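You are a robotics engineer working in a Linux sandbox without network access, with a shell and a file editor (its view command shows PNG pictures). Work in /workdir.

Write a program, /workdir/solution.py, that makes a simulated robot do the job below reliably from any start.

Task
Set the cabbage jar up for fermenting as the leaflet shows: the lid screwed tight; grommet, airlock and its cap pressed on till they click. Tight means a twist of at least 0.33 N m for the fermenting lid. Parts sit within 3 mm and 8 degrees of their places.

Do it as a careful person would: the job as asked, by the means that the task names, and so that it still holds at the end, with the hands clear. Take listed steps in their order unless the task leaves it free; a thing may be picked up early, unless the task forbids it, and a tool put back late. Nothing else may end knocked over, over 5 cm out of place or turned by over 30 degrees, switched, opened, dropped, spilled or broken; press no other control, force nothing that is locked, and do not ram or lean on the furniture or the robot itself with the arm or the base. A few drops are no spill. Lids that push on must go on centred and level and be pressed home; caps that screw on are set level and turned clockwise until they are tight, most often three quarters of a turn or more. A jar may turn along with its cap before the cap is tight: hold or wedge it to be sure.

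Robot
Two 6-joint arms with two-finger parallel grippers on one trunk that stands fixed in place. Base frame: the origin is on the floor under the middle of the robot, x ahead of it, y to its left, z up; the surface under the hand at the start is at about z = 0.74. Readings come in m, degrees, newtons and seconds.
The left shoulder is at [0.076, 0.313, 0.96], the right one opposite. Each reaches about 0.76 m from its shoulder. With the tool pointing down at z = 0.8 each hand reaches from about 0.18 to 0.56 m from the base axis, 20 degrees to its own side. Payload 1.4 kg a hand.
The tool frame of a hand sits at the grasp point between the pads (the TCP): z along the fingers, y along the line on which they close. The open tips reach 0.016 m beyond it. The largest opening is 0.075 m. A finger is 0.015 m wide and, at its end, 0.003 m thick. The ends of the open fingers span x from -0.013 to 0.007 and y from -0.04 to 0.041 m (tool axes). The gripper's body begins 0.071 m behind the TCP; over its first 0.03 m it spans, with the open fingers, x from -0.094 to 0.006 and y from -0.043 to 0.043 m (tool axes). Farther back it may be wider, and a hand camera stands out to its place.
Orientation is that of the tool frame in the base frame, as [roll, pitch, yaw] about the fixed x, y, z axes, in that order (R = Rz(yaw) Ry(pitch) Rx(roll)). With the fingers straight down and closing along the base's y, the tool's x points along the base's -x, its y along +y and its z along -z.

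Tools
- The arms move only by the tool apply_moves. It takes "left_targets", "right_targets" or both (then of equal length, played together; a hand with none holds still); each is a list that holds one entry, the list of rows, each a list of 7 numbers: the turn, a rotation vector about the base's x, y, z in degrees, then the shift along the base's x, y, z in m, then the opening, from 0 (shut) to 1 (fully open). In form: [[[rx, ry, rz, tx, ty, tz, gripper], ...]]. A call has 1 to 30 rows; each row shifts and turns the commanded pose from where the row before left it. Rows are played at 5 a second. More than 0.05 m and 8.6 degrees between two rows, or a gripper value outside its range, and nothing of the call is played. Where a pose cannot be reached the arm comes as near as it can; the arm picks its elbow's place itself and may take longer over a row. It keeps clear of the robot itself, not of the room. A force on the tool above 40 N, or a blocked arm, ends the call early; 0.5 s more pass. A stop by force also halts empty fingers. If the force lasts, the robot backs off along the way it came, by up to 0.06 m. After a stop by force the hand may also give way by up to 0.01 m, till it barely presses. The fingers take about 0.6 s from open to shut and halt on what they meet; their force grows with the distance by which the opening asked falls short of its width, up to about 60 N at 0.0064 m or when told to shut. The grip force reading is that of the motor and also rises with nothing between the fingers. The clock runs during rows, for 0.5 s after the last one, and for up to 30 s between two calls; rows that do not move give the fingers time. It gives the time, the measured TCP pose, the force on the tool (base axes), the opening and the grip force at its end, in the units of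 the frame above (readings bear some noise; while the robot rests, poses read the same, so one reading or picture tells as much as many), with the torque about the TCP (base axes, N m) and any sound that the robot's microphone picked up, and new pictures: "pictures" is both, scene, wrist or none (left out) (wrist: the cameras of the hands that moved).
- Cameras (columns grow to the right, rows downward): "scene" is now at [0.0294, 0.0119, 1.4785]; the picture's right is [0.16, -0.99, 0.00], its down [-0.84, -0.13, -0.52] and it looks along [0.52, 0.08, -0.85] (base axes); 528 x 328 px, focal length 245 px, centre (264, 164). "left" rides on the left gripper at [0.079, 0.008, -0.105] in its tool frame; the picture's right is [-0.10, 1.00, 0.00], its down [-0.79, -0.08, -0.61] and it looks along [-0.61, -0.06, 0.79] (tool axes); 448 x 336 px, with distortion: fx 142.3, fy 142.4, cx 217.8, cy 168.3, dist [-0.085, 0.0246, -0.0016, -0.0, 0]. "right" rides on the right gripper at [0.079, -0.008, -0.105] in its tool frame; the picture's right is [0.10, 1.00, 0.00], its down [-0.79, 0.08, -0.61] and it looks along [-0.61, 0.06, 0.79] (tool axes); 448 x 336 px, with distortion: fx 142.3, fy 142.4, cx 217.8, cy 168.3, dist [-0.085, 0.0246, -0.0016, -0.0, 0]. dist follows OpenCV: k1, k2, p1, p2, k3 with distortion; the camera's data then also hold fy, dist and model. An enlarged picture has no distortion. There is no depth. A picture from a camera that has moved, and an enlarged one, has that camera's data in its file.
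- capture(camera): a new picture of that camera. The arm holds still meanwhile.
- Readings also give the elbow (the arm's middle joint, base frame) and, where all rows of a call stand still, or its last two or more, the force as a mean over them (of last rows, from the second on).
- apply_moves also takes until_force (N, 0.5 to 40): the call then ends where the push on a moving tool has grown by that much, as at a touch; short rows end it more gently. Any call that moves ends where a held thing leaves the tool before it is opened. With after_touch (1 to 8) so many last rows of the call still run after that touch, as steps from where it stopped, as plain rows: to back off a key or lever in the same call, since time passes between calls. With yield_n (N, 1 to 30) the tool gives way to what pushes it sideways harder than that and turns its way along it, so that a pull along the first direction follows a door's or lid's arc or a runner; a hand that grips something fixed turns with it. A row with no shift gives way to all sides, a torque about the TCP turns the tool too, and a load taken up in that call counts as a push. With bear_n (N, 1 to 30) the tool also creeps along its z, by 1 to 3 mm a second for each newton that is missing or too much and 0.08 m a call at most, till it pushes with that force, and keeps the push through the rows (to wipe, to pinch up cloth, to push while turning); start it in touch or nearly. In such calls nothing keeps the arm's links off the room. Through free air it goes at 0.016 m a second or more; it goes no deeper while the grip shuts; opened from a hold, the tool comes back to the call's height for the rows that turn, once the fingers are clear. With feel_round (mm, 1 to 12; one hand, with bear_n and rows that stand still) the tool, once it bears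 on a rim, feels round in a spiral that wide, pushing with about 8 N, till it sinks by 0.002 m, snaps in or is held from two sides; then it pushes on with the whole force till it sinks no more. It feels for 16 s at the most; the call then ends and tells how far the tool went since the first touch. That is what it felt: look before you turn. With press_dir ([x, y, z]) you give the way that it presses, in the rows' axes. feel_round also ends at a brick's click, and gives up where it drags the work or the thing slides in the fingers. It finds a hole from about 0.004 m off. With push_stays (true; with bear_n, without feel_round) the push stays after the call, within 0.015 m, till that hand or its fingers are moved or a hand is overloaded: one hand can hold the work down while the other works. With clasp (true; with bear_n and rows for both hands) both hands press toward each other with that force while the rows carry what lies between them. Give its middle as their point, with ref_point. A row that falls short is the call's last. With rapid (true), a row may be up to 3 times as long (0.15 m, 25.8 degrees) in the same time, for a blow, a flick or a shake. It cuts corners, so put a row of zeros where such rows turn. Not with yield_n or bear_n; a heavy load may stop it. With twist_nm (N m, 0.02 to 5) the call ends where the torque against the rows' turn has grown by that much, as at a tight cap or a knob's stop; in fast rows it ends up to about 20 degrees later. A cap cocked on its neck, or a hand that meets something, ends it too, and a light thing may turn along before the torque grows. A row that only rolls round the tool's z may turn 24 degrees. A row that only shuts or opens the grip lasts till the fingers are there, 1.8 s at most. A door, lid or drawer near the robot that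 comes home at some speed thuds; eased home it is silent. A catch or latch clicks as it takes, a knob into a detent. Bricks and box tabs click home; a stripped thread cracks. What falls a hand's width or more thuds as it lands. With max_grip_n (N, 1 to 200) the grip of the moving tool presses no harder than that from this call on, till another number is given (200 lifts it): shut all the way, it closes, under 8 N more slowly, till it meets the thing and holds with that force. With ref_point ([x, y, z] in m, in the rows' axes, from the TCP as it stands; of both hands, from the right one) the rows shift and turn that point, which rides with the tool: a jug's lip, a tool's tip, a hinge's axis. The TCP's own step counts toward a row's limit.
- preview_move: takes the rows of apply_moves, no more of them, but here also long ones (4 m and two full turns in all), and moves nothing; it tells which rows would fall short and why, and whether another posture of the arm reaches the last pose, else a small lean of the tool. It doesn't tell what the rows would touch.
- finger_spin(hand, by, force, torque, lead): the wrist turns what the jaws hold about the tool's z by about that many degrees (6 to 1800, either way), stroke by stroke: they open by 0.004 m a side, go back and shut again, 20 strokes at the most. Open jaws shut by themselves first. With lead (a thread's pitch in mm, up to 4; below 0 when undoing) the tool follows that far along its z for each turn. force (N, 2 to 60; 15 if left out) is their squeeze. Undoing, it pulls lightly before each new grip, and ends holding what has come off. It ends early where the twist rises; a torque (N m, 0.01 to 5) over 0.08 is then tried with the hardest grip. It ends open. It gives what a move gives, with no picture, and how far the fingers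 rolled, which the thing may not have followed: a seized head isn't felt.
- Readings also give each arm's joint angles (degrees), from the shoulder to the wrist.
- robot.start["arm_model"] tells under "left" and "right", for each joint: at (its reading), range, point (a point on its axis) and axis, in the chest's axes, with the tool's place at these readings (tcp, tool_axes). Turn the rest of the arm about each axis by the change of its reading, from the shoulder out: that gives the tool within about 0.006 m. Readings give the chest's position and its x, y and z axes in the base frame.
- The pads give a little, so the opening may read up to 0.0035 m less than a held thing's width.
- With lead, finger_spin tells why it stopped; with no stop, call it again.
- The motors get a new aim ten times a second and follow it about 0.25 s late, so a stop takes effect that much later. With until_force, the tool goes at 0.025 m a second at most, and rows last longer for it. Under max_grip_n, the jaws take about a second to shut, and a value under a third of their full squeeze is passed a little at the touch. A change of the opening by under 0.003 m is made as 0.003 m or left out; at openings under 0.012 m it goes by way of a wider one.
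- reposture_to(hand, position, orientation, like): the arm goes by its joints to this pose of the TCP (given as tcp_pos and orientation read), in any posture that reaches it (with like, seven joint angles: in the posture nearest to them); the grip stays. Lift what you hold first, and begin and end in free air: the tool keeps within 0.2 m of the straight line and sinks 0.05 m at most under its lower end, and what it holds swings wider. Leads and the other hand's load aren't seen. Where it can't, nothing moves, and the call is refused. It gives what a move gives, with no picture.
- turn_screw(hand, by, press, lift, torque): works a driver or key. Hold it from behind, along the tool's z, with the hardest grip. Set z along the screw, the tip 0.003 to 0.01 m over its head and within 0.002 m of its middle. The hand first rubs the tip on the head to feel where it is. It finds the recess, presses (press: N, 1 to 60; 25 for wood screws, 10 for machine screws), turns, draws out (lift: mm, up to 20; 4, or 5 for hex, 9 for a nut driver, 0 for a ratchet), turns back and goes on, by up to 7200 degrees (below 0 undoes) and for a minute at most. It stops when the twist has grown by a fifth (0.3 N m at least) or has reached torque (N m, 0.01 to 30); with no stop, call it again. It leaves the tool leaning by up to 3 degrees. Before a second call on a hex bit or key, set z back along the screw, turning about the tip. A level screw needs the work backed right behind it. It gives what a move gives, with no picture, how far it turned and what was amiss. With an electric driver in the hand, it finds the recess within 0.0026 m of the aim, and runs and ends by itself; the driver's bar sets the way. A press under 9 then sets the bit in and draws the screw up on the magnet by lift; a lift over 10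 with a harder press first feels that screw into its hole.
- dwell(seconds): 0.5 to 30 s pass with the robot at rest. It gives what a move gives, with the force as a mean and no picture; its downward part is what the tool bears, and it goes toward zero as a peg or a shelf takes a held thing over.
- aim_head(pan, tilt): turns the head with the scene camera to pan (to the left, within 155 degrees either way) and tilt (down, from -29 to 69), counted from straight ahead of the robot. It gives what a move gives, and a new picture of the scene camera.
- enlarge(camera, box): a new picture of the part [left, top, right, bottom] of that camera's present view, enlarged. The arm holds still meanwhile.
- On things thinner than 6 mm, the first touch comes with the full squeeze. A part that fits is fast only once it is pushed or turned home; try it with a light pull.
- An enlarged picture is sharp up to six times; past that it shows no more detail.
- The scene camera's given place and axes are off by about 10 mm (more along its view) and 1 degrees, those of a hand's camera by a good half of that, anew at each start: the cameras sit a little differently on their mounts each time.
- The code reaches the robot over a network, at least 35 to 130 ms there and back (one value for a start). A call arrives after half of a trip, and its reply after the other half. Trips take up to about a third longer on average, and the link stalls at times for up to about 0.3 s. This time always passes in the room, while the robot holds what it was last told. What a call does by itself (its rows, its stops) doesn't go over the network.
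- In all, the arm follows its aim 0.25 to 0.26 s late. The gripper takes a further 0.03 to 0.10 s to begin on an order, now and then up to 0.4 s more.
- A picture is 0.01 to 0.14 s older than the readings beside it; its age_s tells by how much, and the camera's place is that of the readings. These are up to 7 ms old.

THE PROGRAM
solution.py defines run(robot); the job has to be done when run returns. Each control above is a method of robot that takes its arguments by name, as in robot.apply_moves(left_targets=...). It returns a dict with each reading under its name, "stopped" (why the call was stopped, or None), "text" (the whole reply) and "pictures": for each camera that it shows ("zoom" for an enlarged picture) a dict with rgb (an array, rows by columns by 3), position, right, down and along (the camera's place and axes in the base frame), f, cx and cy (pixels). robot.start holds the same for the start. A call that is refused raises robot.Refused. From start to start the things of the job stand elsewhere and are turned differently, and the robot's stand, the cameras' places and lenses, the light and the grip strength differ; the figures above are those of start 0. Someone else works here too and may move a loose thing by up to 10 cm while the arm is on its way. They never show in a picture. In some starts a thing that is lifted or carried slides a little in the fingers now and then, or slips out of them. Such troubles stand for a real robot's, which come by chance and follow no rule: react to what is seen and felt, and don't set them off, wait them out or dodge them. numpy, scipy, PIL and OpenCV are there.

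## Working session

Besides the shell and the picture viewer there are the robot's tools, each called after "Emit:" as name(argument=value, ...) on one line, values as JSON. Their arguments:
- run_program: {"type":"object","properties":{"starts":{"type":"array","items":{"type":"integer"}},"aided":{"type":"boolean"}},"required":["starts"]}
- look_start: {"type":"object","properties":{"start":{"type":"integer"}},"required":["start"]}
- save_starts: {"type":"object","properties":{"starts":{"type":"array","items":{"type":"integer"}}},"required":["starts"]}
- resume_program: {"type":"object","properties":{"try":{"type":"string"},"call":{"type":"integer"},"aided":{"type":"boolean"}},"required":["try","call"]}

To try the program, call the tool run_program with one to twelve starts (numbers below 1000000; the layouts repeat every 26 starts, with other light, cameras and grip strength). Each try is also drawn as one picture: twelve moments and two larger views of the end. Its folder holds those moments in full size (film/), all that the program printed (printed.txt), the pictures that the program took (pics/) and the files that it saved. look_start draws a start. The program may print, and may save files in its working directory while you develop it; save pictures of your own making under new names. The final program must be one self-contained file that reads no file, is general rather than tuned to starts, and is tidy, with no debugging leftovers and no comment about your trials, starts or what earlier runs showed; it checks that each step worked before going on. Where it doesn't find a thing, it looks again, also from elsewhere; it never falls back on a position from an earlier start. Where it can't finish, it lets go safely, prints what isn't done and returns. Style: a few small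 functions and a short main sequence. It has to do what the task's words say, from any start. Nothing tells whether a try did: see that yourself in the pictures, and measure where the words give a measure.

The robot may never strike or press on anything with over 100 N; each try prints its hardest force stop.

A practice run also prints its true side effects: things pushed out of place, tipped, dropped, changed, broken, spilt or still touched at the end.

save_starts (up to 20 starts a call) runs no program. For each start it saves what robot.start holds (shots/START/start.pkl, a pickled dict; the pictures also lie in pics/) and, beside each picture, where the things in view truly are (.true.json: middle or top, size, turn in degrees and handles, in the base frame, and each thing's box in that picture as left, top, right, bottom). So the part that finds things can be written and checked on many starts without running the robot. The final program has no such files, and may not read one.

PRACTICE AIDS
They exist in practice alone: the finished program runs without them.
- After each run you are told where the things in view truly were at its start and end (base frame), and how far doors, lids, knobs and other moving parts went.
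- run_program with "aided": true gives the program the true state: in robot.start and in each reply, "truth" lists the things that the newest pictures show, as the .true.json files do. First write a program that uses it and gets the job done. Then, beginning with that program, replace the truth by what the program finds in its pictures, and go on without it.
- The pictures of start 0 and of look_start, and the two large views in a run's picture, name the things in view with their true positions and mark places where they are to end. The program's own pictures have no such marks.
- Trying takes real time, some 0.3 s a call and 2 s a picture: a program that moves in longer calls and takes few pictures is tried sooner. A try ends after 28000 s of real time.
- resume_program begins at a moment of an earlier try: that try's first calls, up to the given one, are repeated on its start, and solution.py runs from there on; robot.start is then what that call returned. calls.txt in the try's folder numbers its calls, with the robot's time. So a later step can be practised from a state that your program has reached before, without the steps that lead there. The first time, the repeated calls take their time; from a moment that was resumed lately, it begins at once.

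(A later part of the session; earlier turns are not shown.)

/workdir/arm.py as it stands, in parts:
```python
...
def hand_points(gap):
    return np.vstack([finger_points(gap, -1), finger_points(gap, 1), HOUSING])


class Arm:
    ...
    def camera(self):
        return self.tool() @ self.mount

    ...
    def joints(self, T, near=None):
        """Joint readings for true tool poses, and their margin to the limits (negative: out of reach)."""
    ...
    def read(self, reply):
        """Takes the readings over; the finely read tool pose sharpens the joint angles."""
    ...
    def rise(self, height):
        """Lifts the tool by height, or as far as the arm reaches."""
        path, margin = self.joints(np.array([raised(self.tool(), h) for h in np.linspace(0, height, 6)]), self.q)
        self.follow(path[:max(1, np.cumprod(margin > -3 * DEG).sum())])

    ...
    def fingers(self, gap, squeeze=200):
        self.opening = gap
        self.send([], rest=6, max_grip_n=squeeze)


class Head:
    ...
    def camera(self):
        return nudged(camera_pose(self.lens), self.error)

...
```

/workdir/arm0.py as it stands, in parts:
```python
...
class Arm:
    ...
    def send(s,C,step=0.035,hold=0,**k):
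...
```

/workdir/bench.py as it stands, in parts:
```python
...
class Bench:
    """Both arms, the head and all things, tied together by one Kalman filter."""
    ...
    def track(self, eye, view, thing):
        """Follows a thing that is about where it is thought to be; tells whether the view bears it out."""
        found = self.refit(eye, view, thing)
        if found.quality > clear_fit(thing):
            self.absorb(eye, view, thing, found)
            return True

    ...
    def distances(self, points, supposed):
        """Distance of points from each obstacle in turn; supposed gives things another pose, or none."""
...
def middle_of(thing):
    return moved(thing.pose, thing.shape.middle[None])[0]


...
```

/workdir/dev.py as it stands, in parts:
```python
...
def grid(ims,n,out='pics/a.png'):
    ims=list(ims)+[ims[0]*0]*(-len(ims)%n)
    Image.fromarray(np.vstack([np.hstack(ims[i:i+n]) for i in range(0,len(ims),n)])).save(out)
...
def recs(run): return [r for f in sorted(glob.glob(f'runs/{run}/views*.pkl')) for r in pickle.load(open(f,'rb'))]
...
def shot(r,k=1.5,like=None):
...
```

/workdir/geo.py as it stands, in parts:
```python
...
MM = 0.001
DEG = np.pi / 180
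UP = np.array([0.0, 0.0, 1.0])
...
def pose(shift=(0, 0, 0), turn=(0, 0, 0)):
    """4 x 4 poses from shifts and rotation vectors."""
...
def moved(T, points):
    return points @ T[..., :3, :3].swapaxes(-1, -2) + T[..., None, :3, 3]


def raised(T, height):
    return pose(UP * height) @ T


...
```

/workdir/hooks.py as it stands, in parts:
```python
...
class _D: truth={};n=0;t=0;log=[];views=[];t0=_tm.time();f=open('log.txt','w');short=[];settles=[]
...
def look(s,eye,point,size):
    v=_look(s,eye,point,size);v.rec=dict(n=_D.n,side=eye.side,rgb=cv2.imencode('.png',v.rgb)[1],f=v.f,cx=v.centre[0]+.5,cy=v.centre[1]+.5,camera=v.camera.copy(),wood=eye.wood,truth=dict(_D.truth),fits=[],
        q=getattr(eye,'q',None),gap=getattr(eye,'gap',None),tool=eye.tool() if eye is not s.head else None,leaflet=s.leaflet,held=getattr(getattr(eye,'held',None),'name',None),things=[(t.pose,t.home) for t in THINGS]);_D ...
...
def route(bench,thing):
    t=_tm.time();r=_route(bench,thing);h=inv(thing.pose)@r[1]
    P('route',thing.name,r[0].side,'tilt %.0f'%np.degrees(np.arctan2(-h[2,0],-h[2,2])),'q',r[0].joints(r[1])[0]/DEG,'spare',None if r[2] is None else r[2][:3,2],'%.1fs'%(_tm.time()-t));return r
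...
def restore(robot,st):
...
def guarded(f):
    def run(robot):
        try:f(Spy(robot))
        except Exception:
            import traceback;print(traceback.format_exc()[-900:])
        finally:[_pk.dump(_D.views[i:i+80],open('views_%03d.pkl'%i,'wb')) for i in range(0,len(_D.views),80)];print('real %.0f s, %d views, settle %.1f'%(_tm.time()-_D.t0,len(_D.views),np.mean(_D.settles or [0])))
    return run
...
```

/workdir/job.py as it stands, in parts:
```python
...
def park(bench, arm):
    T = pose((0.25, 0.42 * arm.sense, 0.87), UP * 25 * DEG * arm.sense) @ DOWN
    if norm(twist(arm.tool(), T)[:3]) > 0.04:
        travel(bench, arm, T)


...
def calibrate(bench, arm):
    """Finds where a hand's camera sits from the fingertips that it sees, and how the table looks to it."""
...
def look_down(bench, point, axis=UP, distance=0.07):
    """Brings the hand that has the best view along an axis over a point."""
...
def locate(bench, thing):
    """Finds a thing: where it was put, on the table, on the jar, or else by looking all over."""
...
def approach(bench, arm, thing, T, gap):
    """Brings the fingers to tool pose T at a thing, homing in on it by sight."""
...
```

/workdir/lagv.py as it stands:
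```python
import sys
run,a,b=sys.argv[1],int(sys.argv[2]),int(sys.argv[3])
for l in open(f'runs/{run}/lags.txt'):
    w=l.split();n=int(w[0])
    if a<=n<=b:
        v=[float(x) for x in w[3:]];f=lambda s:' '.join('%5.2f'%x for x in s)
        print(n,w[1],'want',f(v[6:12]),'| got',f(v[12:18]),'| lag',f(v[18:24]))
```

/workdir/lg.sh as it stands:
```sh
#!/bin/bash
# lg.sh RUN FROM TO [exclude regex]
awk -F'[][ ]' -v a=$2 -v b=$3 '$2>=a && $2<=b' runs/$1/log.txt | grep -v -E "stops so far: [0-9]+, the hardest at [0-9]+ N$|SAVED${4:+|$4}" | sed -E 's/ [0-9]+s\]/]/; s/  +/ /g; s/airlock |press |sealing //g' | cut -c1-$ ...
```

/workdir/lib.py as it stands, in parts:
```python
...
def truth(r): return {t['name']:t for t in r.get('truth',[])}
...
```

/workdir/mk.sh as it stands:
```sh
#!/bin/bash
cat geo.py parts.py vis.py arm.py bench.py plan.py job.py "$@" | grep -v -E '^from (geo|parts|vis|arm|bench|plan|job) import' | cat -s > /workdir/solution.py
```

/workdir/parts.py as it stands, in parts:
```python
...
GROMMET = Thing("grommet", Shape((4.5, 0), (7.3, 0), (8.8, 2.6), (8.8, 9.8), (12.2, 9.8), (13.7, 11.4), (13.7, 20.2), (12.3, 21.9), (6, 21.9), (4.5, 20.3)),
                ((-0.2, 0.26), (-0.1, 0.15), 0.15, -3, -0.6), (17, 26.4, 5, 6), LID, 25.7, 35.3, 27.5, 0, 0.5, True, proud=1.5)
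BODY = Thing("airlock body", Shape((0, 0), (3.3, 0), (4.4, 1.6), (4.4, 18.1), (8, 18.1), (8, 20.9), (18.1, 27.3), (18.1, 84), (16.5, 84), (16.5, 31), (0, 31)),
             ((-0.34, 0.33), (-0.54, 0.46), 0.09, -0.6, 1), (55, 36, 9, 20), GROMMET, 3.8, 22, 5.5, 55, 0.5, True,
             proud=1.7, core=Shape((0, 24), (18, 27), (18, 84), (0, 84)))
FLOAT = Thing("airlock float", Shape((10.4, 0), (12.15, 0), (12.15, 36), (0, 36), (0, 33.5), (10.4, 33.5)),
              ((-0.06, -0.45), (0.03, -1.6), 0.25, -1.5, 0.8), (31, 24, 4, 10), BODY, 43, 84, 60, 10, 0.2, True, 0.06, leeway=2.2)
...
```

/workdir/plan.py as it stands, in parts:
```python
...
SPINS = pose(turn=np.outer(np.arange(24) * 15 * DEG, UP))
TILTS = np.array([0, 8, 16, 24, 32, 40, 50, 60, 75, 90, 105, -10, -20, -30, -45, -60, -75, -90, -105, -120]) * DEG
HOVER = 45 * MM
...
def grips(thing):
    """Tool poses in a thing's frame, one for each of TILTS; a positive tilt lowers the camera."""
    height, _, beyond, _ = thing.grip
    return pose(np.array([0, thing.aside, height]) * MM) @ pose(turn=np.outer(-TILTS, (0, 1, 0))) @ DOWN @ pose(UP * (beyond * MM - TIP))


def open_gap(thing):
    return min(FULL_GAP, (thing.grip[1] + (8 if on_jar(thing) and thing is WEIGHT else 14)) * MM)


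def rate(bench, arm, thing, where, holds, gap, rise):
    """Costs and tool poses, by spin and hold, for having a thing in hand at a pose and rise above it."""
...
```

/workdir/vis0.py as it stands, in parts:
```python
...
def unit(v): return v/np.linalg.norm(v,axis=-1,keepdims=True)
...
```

```bash
cd /workdir && (python lagv.py 032_start7 298 304; python lagv.py 032_start6 356 361; python lagv.py 032_start6 482 485; python lagv.py 032_start6 636 641) | cut -c1-160; ./lg.sh 032_start7 280 298 'see '; ./lg.sh 032_start4 255 309 'see '; ./lg.sh 032_start2 288 342 'see '
```

```text
298 l want  0.00 -1.01 -8.79  9.79  0.00  0.00 | got -0.07 -0.38 -9.04  9.94 -0.04 -0.08 | lag -0.05 -2.13 -0.89  1.47 -0.17  0.16
300 l want -94.73 -23.81 49.14 -27.14 -1.06 58.18 | got -94.90 -24.13 48.98 -27.56 -1.35 58.20 | lag -0.19 -1.62  0.85 -1.05 -0.98  1.32
301 r want 88.00 20.74 -46.99 25.44 -1.07 -10.19 | got 88.49 22.78 -49.20 27.61 -0.78 -9.81 | lag -0.37 -2.27  3.14 -2.57 -0.57 -0.53
356 r want -2.72  0.98  1.71  2.93 -0.83 11.97 | got -2.44  1.86 -0.57  4.44 -0.40 11.92 | lag -0.71 -0.24  3.68 -2.19 -2.32  0.73
358 r want -0.59  1.25  4.27 -5.73  1.03  4.39 | got -0.61  1.34  3.09 -3.23  1.48  4.57 | lag -0.60 -0.07  4.17 -4.87  0.36  0.53
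482 l want -1.20 10.50 -12.83  9.57 -3.55 -0.29 | got -1.06 10.29 -12.78  9.42 -3.53 -0.70 | lag -0.69  0.46  0.56 -0.53 -0.95 -1.27
637 r want -0.17  0.29  3.74 -5.36 -0.18  0.00 | got -0.27  0.11  2.72 -5.72 -0.37  0.02 | lag -0.40  1.12  1.94 -0.97 -0.41  0.03
638 r want  0.00  0.27  0.42  1.34  0.00 -0.09 | got  0.02  0.04  0.55 -0.97  0.08 -0.12 | lag -0.02  1.29  1.51  3.79  0.24 -0.63
639 r want  0.00  0.15  0.25  1.72  0.00  0.00 | got  0.05  0.00  0.02 -0.00 -0.01  0.00 | lag -0.04  1.37  1.77  4.83  0.32  0.05
[289] grasp left lid gap 39.8
[291] push 12 f [-0.4, 0.4, 6.8] t [-0.02, 0.04, -0.01] z 169.4 q5 91 gap 39.8
[292] push 12 f [0.1, -0.5, 9.6] t [0.4, 0.04, 0.08] z 168.8 q5 35 gap 39.8
[293] push 12 f [-1.6, 2.1, 9.2] t [-0.24, -0.24, 0.08] z 167.6 q5 -17 gap 39.8
[294] >> apply_moves stopped in row 14 (left hand): the torque grew by the amount asked; the commanded pose is now the measured one
[295] let go lid [ 2.8 2.4 127.4] TRUE rel [0.0 0.0] foot 128 tilt 0
[259] grasp right lid gap 40.5
[261] push 12 f [0.6, -1.9, 6.5] t [0.35, -0.21, -0.07] z 174.0 q5 -88 gap 40.3
[262] push 12 f [-0.9, -1.0, 7.5] t [0.23, -0.62, 0.06] z 171.6 q5 -33 gap 40.3
[263] push 12 f [0.8, 4.4, 8.2] t [-0.47, -0.33, 0.08] z 170.9 q5 18 gap 40.3
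[264] push 12 f [2.6, 2.6, 12.1] t [-0.65, 0.16, 0.1] z 171.2 q5 71 gap 40.3
[265] push 12 f [2.6, 1.7, 10.5] t [-0.6, 0.29, 0.07] z 172.2 q5 93 gap 40.0
[265] let go lid [ 1.0 -8.2 132.7] TRUE rel [-2.0 -4.0] foot 134 tilt 3
[279] grasp right lid gap 41.2
[281] push 12 f [-0.1, -2.0, 4.2] t [0.35, -0.27, -0.02] z 169.0 q5 -88 gap 40.9
[282] push 12 f [-1.2, 0.1, 6.5] t [-0.04, 0.04, 0.14] z 166.5 q5 -35 gap 40.9
[283] push 12 f [0.1, 3.8, 11.1] t [-0.52, -0.22, 0.05] z 166.3 q5 17 gap 40.9
[284] push 12 f [2.7, 1.9, 11.6] t [-0.41, 0.32, 0.19] z 166.7 q5 73 gap 40.9
[285] MOVED cabbage jar [0.267, -0.026, 0.812] [0.274, -0.04, 0.812]
[285] push 12 f [3.1, -1.1, 14.0] t [-0.42, 0.57, 0.26] z 166.9 q5 94 gap 41.2
[285] let go lid [ 12.9 -12.5 128.2] TRUE rel [-1.0 0.0] foot 129 tilt 1
[296] grasp right lid gap 40.9
[298] push 12 f [1.3, 1.0, 7.3] t [-0.12, 0.12, 0.0] z 166.3 q5 -96 gap 40.7
[299] >> apply_moves stopped in row 4 (right hand): the torque grew by the amount asked; the commanded pose is now the measured one
[300] let go lid [ -0.4 -0.5 128.4] TRUE rel [0.0 0.0] foot 128 tilt 0
[289] push 12 f [-0.5, 0.6, 6.6] t [0.08, 0.11, -0.06] z 172.5 q5 91 gap 40.0
[290] push 12 f [0.1, 1.6, 8.5] t [0.05, 0.19, 0.1] z 171.3 q5 35 gap 40.0
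[291] push 12 f [5.1, -3.7, 9.2] t [0.1, 0.24, 0.1] z 171.6 q5 -18 gap 40.0
[292] push 12 f [2.7, -3.5, 9.4] t [0.32, 0.41, 0.08] z 170.6 q5 -72 gap 40.0
[293] push 12 f [1.7, -3.8, 9.2] t [0.61, 0.17, 0.12] z 169.8 q5 -94 gap 40.0
[293] let go lid [ 0.1 -3.6 130.6] TRUE rel [0.0 0.0] foot 131 tilt 0
[306] grasp right lid gap 40.0
[308] push 12 f [1.6, 0.2, 5.9] t [-0.39, 0.1, 0.02] z 168.5 q5 -88 gap 40.0
[309] push 12 f [-4.3, -3.3, 7.7] t [0.31, -0.51, 0.08] z 167.9 q5 -32 gap 40.0
[310] push 12 f [0.8, 4.6, 9.2] t [-0.45, -0.31, 0.08] z 168.4 q5 21 gap 39.8
[311] push 12 f [1.1, 2.9, 7.3] t [-0.44, -0.22, 0.13] z 167.4 q5 74 gap 39.8
[312] MOVED cabbage jar [0.278, -0.003, 0.813] [0.292, -0.005, 0.814]
[312] push 12 f [3.8, 2.3, 9.3] t [-0.5, 0.0, 0.11] z 166.9 q5 93 gap 39.8
[312] let go lid [ 17.4 -4.4 127.8] TRUE rel [-2.0 -4.0] foot 131 tilt 3
[323] grasp left lid gap 40.5
[325] push 12 f [1.3, -1.9, 5.9] t [0.19, 0.31, -0.03] z 166.6 q5 88 gap 40.5
[326] >> apply_moves stopped in row 5 (left hand): the torque grew by the amount asked; the commanded pose is now the measured one
[327] let go lid [ 0.6 5.7 127.9] TRUE rel [0.0 0.0] foot 128 tilt 0
[337] grasp left lid gap 40.8
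[339] push 28 f [2.3, -0.7, 17.9] t [-0.14, 0.13, 0.01] z 165.3 q5 19 gap 40.8
[340] push 28 f [1.1, -1.0, 20.4] t [-0.18, 0.05, 0.91] z 165.1 q5 17 gap 40.8
[340] let go lid [ 0.3 0.6 126.0] TRUE rel [0.0 0.0] foot 128 tilt 0
```

```bash
cd /workdir && grep -h 'route airlock' runs/032_start*/log.txt runs/029_start1/log.txt | awk '{print $5,$6,$8,$(NF-1)}' | uniq | paste -sd';' ; cat > off.py <<'E'
import sys,os,pickle
os.makedirs('/tmp/w',exist_ok=True)
os.system('cat geo.py parts.py vis.py arm.py bench.py plan.py job.py hooks.py | grep -v -E "^from (geo|parts|vis|arm|bench|plan|job) import" > /tmp/w/s.py');os.chdir('/tmp/w');exec(compile(open('s.py').read(),'s.py','exec'));os.chdir('/workdir')
print=_print
class Rob:start={};Refused=KeyError
def load(run,tag):return restore(Rob(),pickle.load(open(f'runs/{run}/state_{tag}.pkl','rb')))
E
cat > t21.py <<'E'
from off import *
for run in ('032_start2','032_start3'):
    b=load(run,'body');th=BODY
    print(run,'leaflet',b.leaflet*1000,'boards',b.boards[0]*1000,'mid',middle_of(th)*1000,'axis',th.pose[:3,2]*10)
    for arm in b.arms:
        T=th.pose@SPINS[:,None]@grips(th);q,m=arm.joints(T);m2=arm.joints(raised(T,HOVER),q)[1];ok=(m>0)&(T[...,2,2]<0.3)
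        print(arm.side,'reach',ok.sum(),'hover',(ok&(m2>0)).sum())
        c,_=rate(b,arm,th,th.pose,grips(th),open_gap(th),HOVER)
        for i in np.argsort(c.ravel())[:3]:
            i=np.unravel_index(i,c.shape);pts=moved(T[i],hand_points(open_gap(th)))
            print('  cost %.1f'%c[i],'tilt',TILTS[i[1]]/DEG,'q',q[i]/DEG,'z',T[i][:3,2]*10,'dist',np.array([d.min() for d in b.distances(pts,{})])[[0,1,2,3,4,11,12,13]]*1000)
E
python t21.py; python - <<'E'
import json,glob,numpy as np
for s in range(16):
    t=json.load(open(f'/workdir/shots/{s}/pics/000_scene.true.json'));t=t if isinstance(t,list) else t.get('things',t)
    d={x['name']:x for x in t}
    if s==0:print(d['airlock body'],[ (k,v['centre'],v.get('size')) for k,v in d.items() if 'leaf' in k])
    print(s,*['%s(%d,%d,t%d)'%(k.split()[1][:2],d[k]['centre'][0]*1000,d[k]['centre'][1]*1000,d[k]['tilt']) for k in('airlock body','airlock float','rubber grommet','airlock cap','fermenting lid') if k in d])
E
```

```text
body right 60 None;float right 105 0.0];float right 60 None;cap left 16 None;body left -90 0.0];body right 75 None;body right 60 None;float right 75 None;float right -105 0.0];float right 60 None;float right 75 None;float right 60 None;float right 75 None;float right -90 0.0];float right 60 None;float right -90 0.0];float right 60 None;body right 60 None;body right -45 None;float right 24 None;cap right 16 None
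032_start2 leaflet [622.0  42.0] boards [ 492.0 -124.0] mid [ 632.7 -188.0  757.7] axis [ 9.4 -3.4 -0.1]
left reach 0 hover 0
  cost 1000.0 tilt 0.0 q [ 36.8  92.9  10.1 101.7  81.0   8.1] z [-9.4  3.4  0.1] dist [-77.6  -9.7 212.6 148.6  83.1   7.0 128.8 262.6]
  cost 1000.0 tilt 8.0 q [ 36.8  92.4  10.1 100.2  81.3   9.1] z [-9.3  3.4 -1.3] dist [-67.3  -9.6 212.8 148.3  82.6   7.0 128.7 263.3]
  cost 1000.0 tilt 16.0 q [37.0 92.0 10.1 98.6 81.7 10.0] z [-9.1  3.3 -2.7] dist [-55.8 -10.4 212.1 147.7  82.1   7.0 128.4 262.8]
right reach 10 hover 10
  cost 60.8 tilt 105.0 q [-5.5 72.1 66.4 -3.4 41.1 47.5] z [ 5.3  7.0 -4.8] dist [-11.2  -2.4 133.1 117.5  58.9   7.0 137.9 178.2]
  cost 72.4 tilt 105.0 q [-2.5 70.3 58.2 17.0 53.9 38.4] z [ 4.7  5.6 -6.8] dist [ -9.0  -6.3 129.5 108.3  55.5   7.0 134.6 176.0]
  cost 74.7 tilt 105.0 q [ 1.1 73.5 43.6 35.8 67.8 33.8] z [ 4.0  3.7 -8.4] dist [ -4.9  -8.5 126.1  99.2  60.6   7.0 132.4 170.1]
032_start3 leaflet [624.0  54.0] boards [ 494.0 -112.0] mid [610.8 -67.8 759.9] axis [-0.8 -9.9  0.7]
left reach 25 hover 24
  cost 35.8 tilt 105.0 q [ 39.4  73.1  53.1   6.3  94.1 -62.6] z [ 6.4 -3.6 -6.8] dist [ -7.6   7.5  74.5  17.7  20.3   7.0  76.5 117.7]
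  cost 40.3 tilt -105.0 q [ 31.2  68.4  69.6  -6.4  89.4 111.8] z [ 6.4 -3.6 -6.8] dist [ -7.8   7.5  80.0  20.0  59.0   7.0  95.9 120.3]
  cost 43.0 tilt 105.0 q [ 41.4  72.0  68.4 -21.0 101.9 -67.9] z [ 8.0 -3.6 -4.8] dist [-8.0 14.3 49.4  6.5 13.7  7.0 61.2 89.0]
right reach 123 hover 121
  cost 25.7 tilt 75.0 q [ 14.7  66.3  54.1  40.6  82.0 113.7] z [ 2.4  1.7 -9.5] dist [ -3.2  -2.1 114.2  48.4  11.4   7.0  99.0 151.6]
  cost 27.4 tilt -45.0 q [ 14.5  64.0  59.8  26.8  54.0 -62.9] z [ 2.2  6.4 -7.4] dist [ -3.5  -2.6 114.8  51.0  26.3   7.0 115.7 152.1]
  cost 27.9 tilt -59.99999999999999 q [ 19.1  68.4  47.0  39.9  69.7 -61.0] z [ 2.4  4.2 -8.8] dist [ -3.7  -2.7 114.5  48.9  39.4   7.0 117.4 151.8]
{'name': 'airlock body', 'centre': [0.401, -0.137, 0.765], 'size': [0.036, 0.036, 0.084], 'yaw': -102.0, 'tilt': 90, 'foot_top_z': [0.743, 0.787], 'box': [318, 179, 333, 204]} []
0 bo(401,-137,t90) fl(504,20,t0) gr(560,-66,t0) ca(445,-37,t0) li(552,310,t0)
1 bo(483,-216,t90) fl(404,-100,t0) gr(582,-147,t0) ca(462,-155,t0) li(560,309,t13)
2 bo(641,-186,t90) fl(603,-31,t0) gr(386,-162,t0) ca(410,-39,t15) li(541,287,t0)
3 bo(622,-74,t90) fl(437,-187,t0) gr(579,-206,t65) ca(386,-80,t16) li(596,316,t8)
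4 bo(477,-105,t90) fl(416,-142,t0) gr(439,-57,t0) ca(491,-206,t15) li(533,276,t0)
5 bo(466,-78,t90) fl(621,-82,t61) gr(387,-29,t0) ca(515,12,t19) li(552,310,t0)
6 bo(472,26,t90) fl(401,-165,t89) gr(531,-50,t1) ca(495,-150,t21) li(541,359,t13)
7 bo(509,-89,t90) fl(408,-131,t0) gr(460,13,t59) ca(477,-147,t0) li(568,340,t0)
8 bo(589,-87,t90) fl(491,-159,t0) gr(524,-70,t6) ca(431,-167,t0) li(559,320,t9)
9 bo(576,-72,t90) fl(407,-4,t0) gr(480,-63,t0) ca(576,-28,t0) li(552,310,t0)
10 bo(534,-83,t89) fl(445,-49,t0) gr(426,46,t0) ca(572,61,t20) li(557,423,t9)
11 bo(527,-161,t90) fl(600,-149,t0) gr(462,-111,t0) ca(442,-224,t0) li(562,233,t0)
12 bo(560,-279,t90) fl(379,-145,t89) gr(565,-72,t0) ca(477,-101,t0) li(552,260,t0)
13 bo(522,-152,t90) fl(605,-151,t0) gr(425,-55,t0) ca(392,-188,t14) li(552,260,t0)
14 bo(514,-157,t90) fl(493,-223,t89) gr(486,-93,t0) ca(381,-118,t13) li(564,288,t0)
15 bo(588,-79,t90) fl(381,60,t0) gr(416,-88,t0) ca(592,28,t0) li(551,413,t11)
```

```bash
cd /workdir && cat > exp/ends.py <<'E'
def exp(robot):
    b=Bench(robot)
    for arm in b.arms:park(b,arm);calibrate(b,arm)
    locate(b,FLOAT);m,z=middle_of(FLOAT),FLOAT.pose[:3,2].copy();print('axis',z*10,_D.truth['airlock float'])
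    for k in (1.5,-1.5):
        arm=look_down(b,m,unit(UP+k*z));v=b.look(arm,m,0.08);b.track(arm,v,FLOAT);print('cos',round(unit(v.camera[:3,3]-m)@z,2))
    locate(b,GROMMET);arm,T,_=route(b,GROMMET);approach(b,arm,GROMMET,T,0.04)
    for g in (25,24,22.5):
        arm.fingers(g*MM);out=[]
        for i in range(3):
            out.append('%.1f/%.0f'%(arm.gap*1000,arm.reply[arm.side+'_finger_force']));arm.send([],rest=15)
        v=b.look(arm,middle_of(GROMMET),0.06);print(g,*out);arm.fingers(0.036)
    arm.rise(HOVER)
run=guarded(exp)
E
./mk.sh hooks.py exp/ends.py; python -c "import solution"; rm -f log.txt lags.txt
```

```text
(no output)
```

Emit:
run_program(starts=[6,12,14], aided=true)

```text
start 6: the program ran to its end; ended at 167 s after 71 calls; force stops 0; side effects: none; picture: runs/033_start6/film.png
truly, at the start (base frame, m): cabbage jar middle [0.465, 0.095, 0.811], turned 135.0 degrees; press disc middle [0.437, 0.216, 0.768], turned -2.0 degrees; stoneware weight middle [0.571, 0.21, 0.764], turned -134.0 degrees; sealing ring middle [0.447, 0.31, 0.76], turned -90.0 degrees; airlock float middle [0.401, -0.165, 0.752], turned -21.0 degrees; fermenting lid middle [0.541, 0.359, 0.766], turned -163.0 degrees; rubber grommet middle [0.531, -0.05, 0.759], turned 5.0 degrees; airlock body middle [0.472, 0.026, 0.757], turned 75.0 degrees; airlock cap middle [0.495, -0.15, 0.755], turned 157.0 degrees; airlock board middle [0.502, -0.07, 0.753], turned -90.0 degrees; jar weight board middle [0.502, 0.27, 0.748], turned -90.0 degrees; green hose plug middle [0.438, -0.363, 0.756], turned 10.0 degrees; green hose plug middle [0.438, -0.401, 0.756], turned -15.0 degrees; red hose plug middle [0.438, -0.441, 0.756], turned 5.0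 degrees; green hose middle [0.576, -0.381, 0.752]
truly, at the end (base frame, m): cabbage jar middle [0.465, 0.095, 0.811], turned 135.0 degrees; press disc middle [0.437, 0.216, 0.768], turned -2.0 degrees; stoneware weight middle [0.571, 0.21, 0.764], turned -134.0 degrees; sealing ring middle [0.447, 0.31, 0.76], turned -90.0 degrees; airlock float middle [0.401, -0.165, 0.752], turned -21.0 degrees; fermenting lid middle [0.541, 0.359, 0.766], turned -163.0 degrees; rubber grommet middle [0.532, -0.05, 0.759], turned 9.0 degrees; airlock body middle [0.472, 0.026, 0.757], turned 75.0 degrees; airlock cap middle [0.495, -0.15, 0.755], turned 157.0 degrees; airlock board middle [0.502, -0.07, 0.753], turned -90.0 degrees; green hose plug middle [0.438, -0.401, 0.756], turned -15.0 degrees; red hose plug middle [0.438, -0.441, 0.756], turned 5.0 degrees; green hose plug middle [0.438, -0.363, 0.756], turned 10.0 degrees; red hose plug middle [0.438, -0.479, 0.756], turned -19.0 degrees; fermenting jar leaflet middle [0.732, 0.095, 0.873], turned -90.0 degrees; jar weight board middle [0.502, 0.27, 0.748], turned -90.0 degrees
[22] axis [-3.6 -9.3 -0.1] {'name': 'airlock float', 'centre': [0.401, -0.165, 0.752], 'size': [0.024, 0.024, 0.036], 'yaw': -21.0, 'tilt': 89, 'foot_top_z': [0.736, 0.768]}
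[24] cos 0.82
[28] cos -0.86
[55] 25 24.1/5 24.1/5 24.1/5
[62] 24 23.8/5 23.8/5 23.8/6
[69] 22.5 23.1/7 23.1/8 23.1/7
[71] real 176 s, 25 views, settle 3.0

start 12: the program ran to its end; ended at 93 s after 42 calls; force stops 0; side effects: none; picture: runs/033_start12/film.png
truly, at the start (base frame, m): cabbage jar middle [0.507, 0.052, 0.811], turned -1.0 degrees; press disc middle [0.447, 0.175, 0.768], turned -90.0 degrees; stoneware weight middle [0.557, 0.175, 0.764], turned -90.0 degrees; sealing ring middle [0.447, 0.26, 0.76], turned -90.0 degrees; airlock float middle [0.379, -0.145, 0.752], turned 87.0 degrees; fermenting lid middle [0.552, 0.26, 0.766], turned -90.0 degrees; rubber grommet middle [0.565, -0.072, 0.759], turned -106.0 degrees; airlock body middle [0.56, -0.279, 0.758], turned 95.0 degrees; airlock cap middle [0.477, -0.101, 0.756], turned 51.0 degrees; black hose plug middle [0.438, 0.533, 0.756], turned -37.0 degrees; black hose plug middle [0.438, 0.571, 0.756], turned 36.0 degrees; airlock board middle [0.502, -0.12, 0.753], turned -90.0 degrees; yellow hose plug middle [0.438, 0.609, 0.756], turned -13.0 degrees; yellow hose plug middle [0.438, 0.647, 0.756], turned 13.0 degrees; black hose middle [0.542, 0.552, 0.753]; green hose plug middle [0.438, -0.413, 0.756], turned 10.0 degrees
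truly, at the end (base frame, m): cabbage jar middle [0.507, 0.052, 0.811], turned -1.0 degrees; press disc middle [0.447, 0.175, 0.768], turned -90.0 degrees; sealing ring middle [0.447, 0.26, 0.76], turned -90.0 degrees; airlock float middle [0.379, -0.145, 0.752], turned 87.0 degrees; rubber grommet middle [0.565, -0.072, 0.759], turned -106.0 degrees; airlock body middle [0.56, -0.279, 0.758], turned 95.0 degrees; airlock cap middle [0.477, -0.101, 0.756], turned 51.0 degrees; airlock board middle [0.502, -0.12, 0.753], turned -90.0 degrees; fermenting jar leaflet middle [0.732, 0.045, 0.873], turned -90.0 degrees; green hose plug middle [0.438, -0.413, 0.756], turned 10.0 degrees; green hose plug middle [0.438, -0.451, 0.756], turned -15.0 degrees; red hose plug middle [0.438, -0.491, 0.756], turned 5.0 degrees; red hose plug middle [0.438, -0.529, 0.756], turned -19.0 degrees; jar weight board middle [0.502, 0.22, 0.748], turned -90.0 degrees; long hose board middle [0.552, -0.51, 0.744], turned -90.0 degrees; green hose middle [0.576, -0.431, 0.752]
[23] axis [-10.0  -0.4   0.5] {'name': 'airlock float', 'centre': [0.379, -0.145, 0.752], 'size': [0.024, 0.024, 0.036], 'yaw': 87.0, 'tilt': 89, 'foot_top_z': [0.736, 0.768]}
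[25] cos 0.85
[27] cos -0.34
[42] Traceback (most recent call last):
  File "solution.py", line 1400, in run
    try:f(Spy(robot))
        ~^^^^^^^^^^^^
  File "solution.py", line 1463, in exp
    locate(b,GROMMET);arm,T,_=route(b,GROMMET);approach(b,arm,GROMMET,T,0.04)
                                               ~~~~~~~~^^^^^^^^^^^^^^^^^^^^^^
  File "solution.py", line 1048, in approach
    watch(bench, arm, thing)
    ~~~~~^^^^^^^^^^^^^^^^^^^
  File "solution.py", line 1022, in watch
    raise Setback(f"the {thing.name} is not where it was")
<run_path>.Setback: the grommet is not where it was

[42] real 102 s, 21 views, settle 0.0

start 14: the program ran to its end; ended at 156 s after 75 calls; force stops 0; side effects: none; picture: runs/033_start14/film.png
truly, at the start (base frame, m): cabbage jar middle [0.47, 0.037, 0.811], turned -90.0 degrees; press disc middle [0.447, 0.175, 0.768], turned -90.0 degrees; stoneware weight middle [0.523, 0.171, 0.764], turned 24.0 degrees; sealing ring middle [0.447, 0.26, 0.76], turned -90.0 degrees; airlock float middle [0.493, -0.223, 0.752], turned -175.0 degrees; fermenting lid middle [0.564, 0.288, 0.766], turned 46.0 degrees; rubber grommet middle [0.486, -0.093, 0.759], turned -111.0 degrees; airlock body middle [0.514, -0.157, 0.766], turned 173.0 degrees; airlock cap middle [0.381, -0.118, 0.753], turned -123.0 degrees; black hose plug middle [0.438, 0.533, 0.756], turned -37.0 degrees; black hose plug middle [0.438, 0.571, 0.756], turned 36.0 degrees; airlock board middle [0.502, -0.12, 0.753], turned -90.0 degrees; yellow hose plug middle [0.438, 0.609, 0.756], turned -13.0 degrees; yellow hose plug middle [0.438, 0.647, 0.756], turned 13.0 degrees; black hose middle [0.542, 0.552, 0.753]; green hose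 plug middle [0.438, -0.413, 0.756], turned 10.0 degrees
truly, at the end (base frame, m): cabbage jar middle [0.47, 0.037, 0.811], turned -90.0 degrees; press disc middle [0.447, 0.175, 0.768], turned -90.0 degrees; stoneware weight middle [0.523, 0.171, 0.764], turned 24.0 degrees; sealing ring middle [0.447, 0.26, 0.76], turned -90.0 degrees; airlock float middle [0.493, -0.223, 0.752], turned -175.0 degrees; fermenting lid middle [0.564, 0.288, 0.766], turned 46.0 degrees; rubber grommet middle [0.47, -0.089, 0.76], turned -51.0 degrees; airlock body middle [0.514, -0.156, 0.766], turned 172.0 degrees; airlock cap middle [0.381, -0.118, 0.753], turned -123.0 degrees; airlock board middle [0.502, -0.119, 0.753], turned -90.0 degrees; green hose plug middle [0.438, -0.413, 0.756], turned 10.0 degrees; green hose plug middle [0.438, -0.451, 0.756], turned -15.0 degrees; red hose plug middle [0.438, -0.491, 0.756], turned 5.0 degrees; red hose plug middle [0.438, -0.529, 0.756], turned -19.0 degrees; fermenting jar leaflet middle [0.732, 0.045, 0.873], turned -90.0 degrees; jar weight board middle [0.502, 0.22, 0.748], turned -90.0 degrees
[22] axis [  0.6 -10.0   0.1] {'name': 'airlock float', 'centre': [0.493, -0.223, 0.752], 'size': [0.024, 0.024, 0.036], 'yaw': -175.0, 'tilt': 89, 'foot_top_z': [0.736, 0.768]}
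[24] cos 0.8
[27] cos -0.73
[61] 25 25.2/0 25.2/1 25.2/0
[67] 24 24.3/0 24.3/0 24.3/0
[73] 22.5 22.5/0 22.5/1 22.5/1
[75] real 196 s, 25 views, settle 13.0
```

```bash
cd /workdir && ./lg.sh 033_start12 38 42; ./lg.sh 033_start14 38 60; python lagv.py 033_start14 44 48 | cut -c1-150; cat > t22.py <<'E'
from dev import *
ims=[]
for s in (6,12,14):
    R=[r for r in recs(f'033_start{s}') if r['side']!='scene' and r['n']>20]
    for r in R[:3]:
        im=cv2.imdecode(r['rgb'],1);ims.append(cv2.resize(im[28:308,84:364],(210,210),interpolation=cv2.INTER_AREA))
    for r in (R[3:]+R[-1:])[:3] if s==12 else R[4:7]:ims.append(cv2.resize(shot(r,1)[:,56:392],(210,210),interpolation=cv2.INTER_AREA))
grid(ims,6)
E
python t22.py
```

```text
[38] see right grommet q 0.88 step 6.7 err [10.5 2.0 1.3] tilt 0.7/0
[38] route grommet left tilt 40 q [ 38.4 69.5 49.4 22.5 103.8 16.8] spare None 0.6s
[42] see left grommet q 0.53 step 16.6 err [ 17.6 -15.2 3.7] tilt 96.9/0
[42] !! Traceback (most recent call last):
[42] !! real 102 s, 21 views, settle 0.0
[40] see left grommet q 0.90 step 1.5 err [-2.8 1.8 1.1] tilt 2.1/0
[42] see left grommet q 0.89 step 9.0 err [-10.3 -3.3 0.0] tilt 2.4/0
[43] MOVED rubber grommet [0.486, -0.093, 0.759] [0.479, -0.103, 0.76]
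[56] settle unconverged [-1.0 0.8 -1.0] [ 0.3 -0.1 -0.3]
44 l want  0.00  0.09  0.11  0.39  0.85  0.00 | got -0.06  0.17  0.22 -0.72  0.20  0.18 | lag -0.07  1.64  0.69  2.22  2.06 -0.25
45 l want  0.00 -0.13  0.00  1.01  0.42 -0.26 | got -0.07 -0.17 -0.57  1.17  0.47 -0.28 | lag -0.07 -1.43  0.08  1.72  1.81 -0.86
46 l want  0.00  0.21  0.18  0.17  0.00  0.00 | got -0.03  0.15  0.26 -0.27 -0.22  0.09 | lag -0.10  1.78  0.73  2.21  0.65 -0.15
47 l want  0.00  0.00  0.00  0.38 -0.24 -0.34 | got -0.05 -0.28 -0.09  0.91 -0.58 -0.50 | lag -0.09  0.44 -0.43  1.55 -0.61 -0.71
48 l want  0.09  0.28  0.18 -0.64  0.45  0.00 | got  0.25  0.34  0.12 -1.67  0.70  0.12 | lag  0.03  1.70  0.81 -0.31  1.66 -0.10
```

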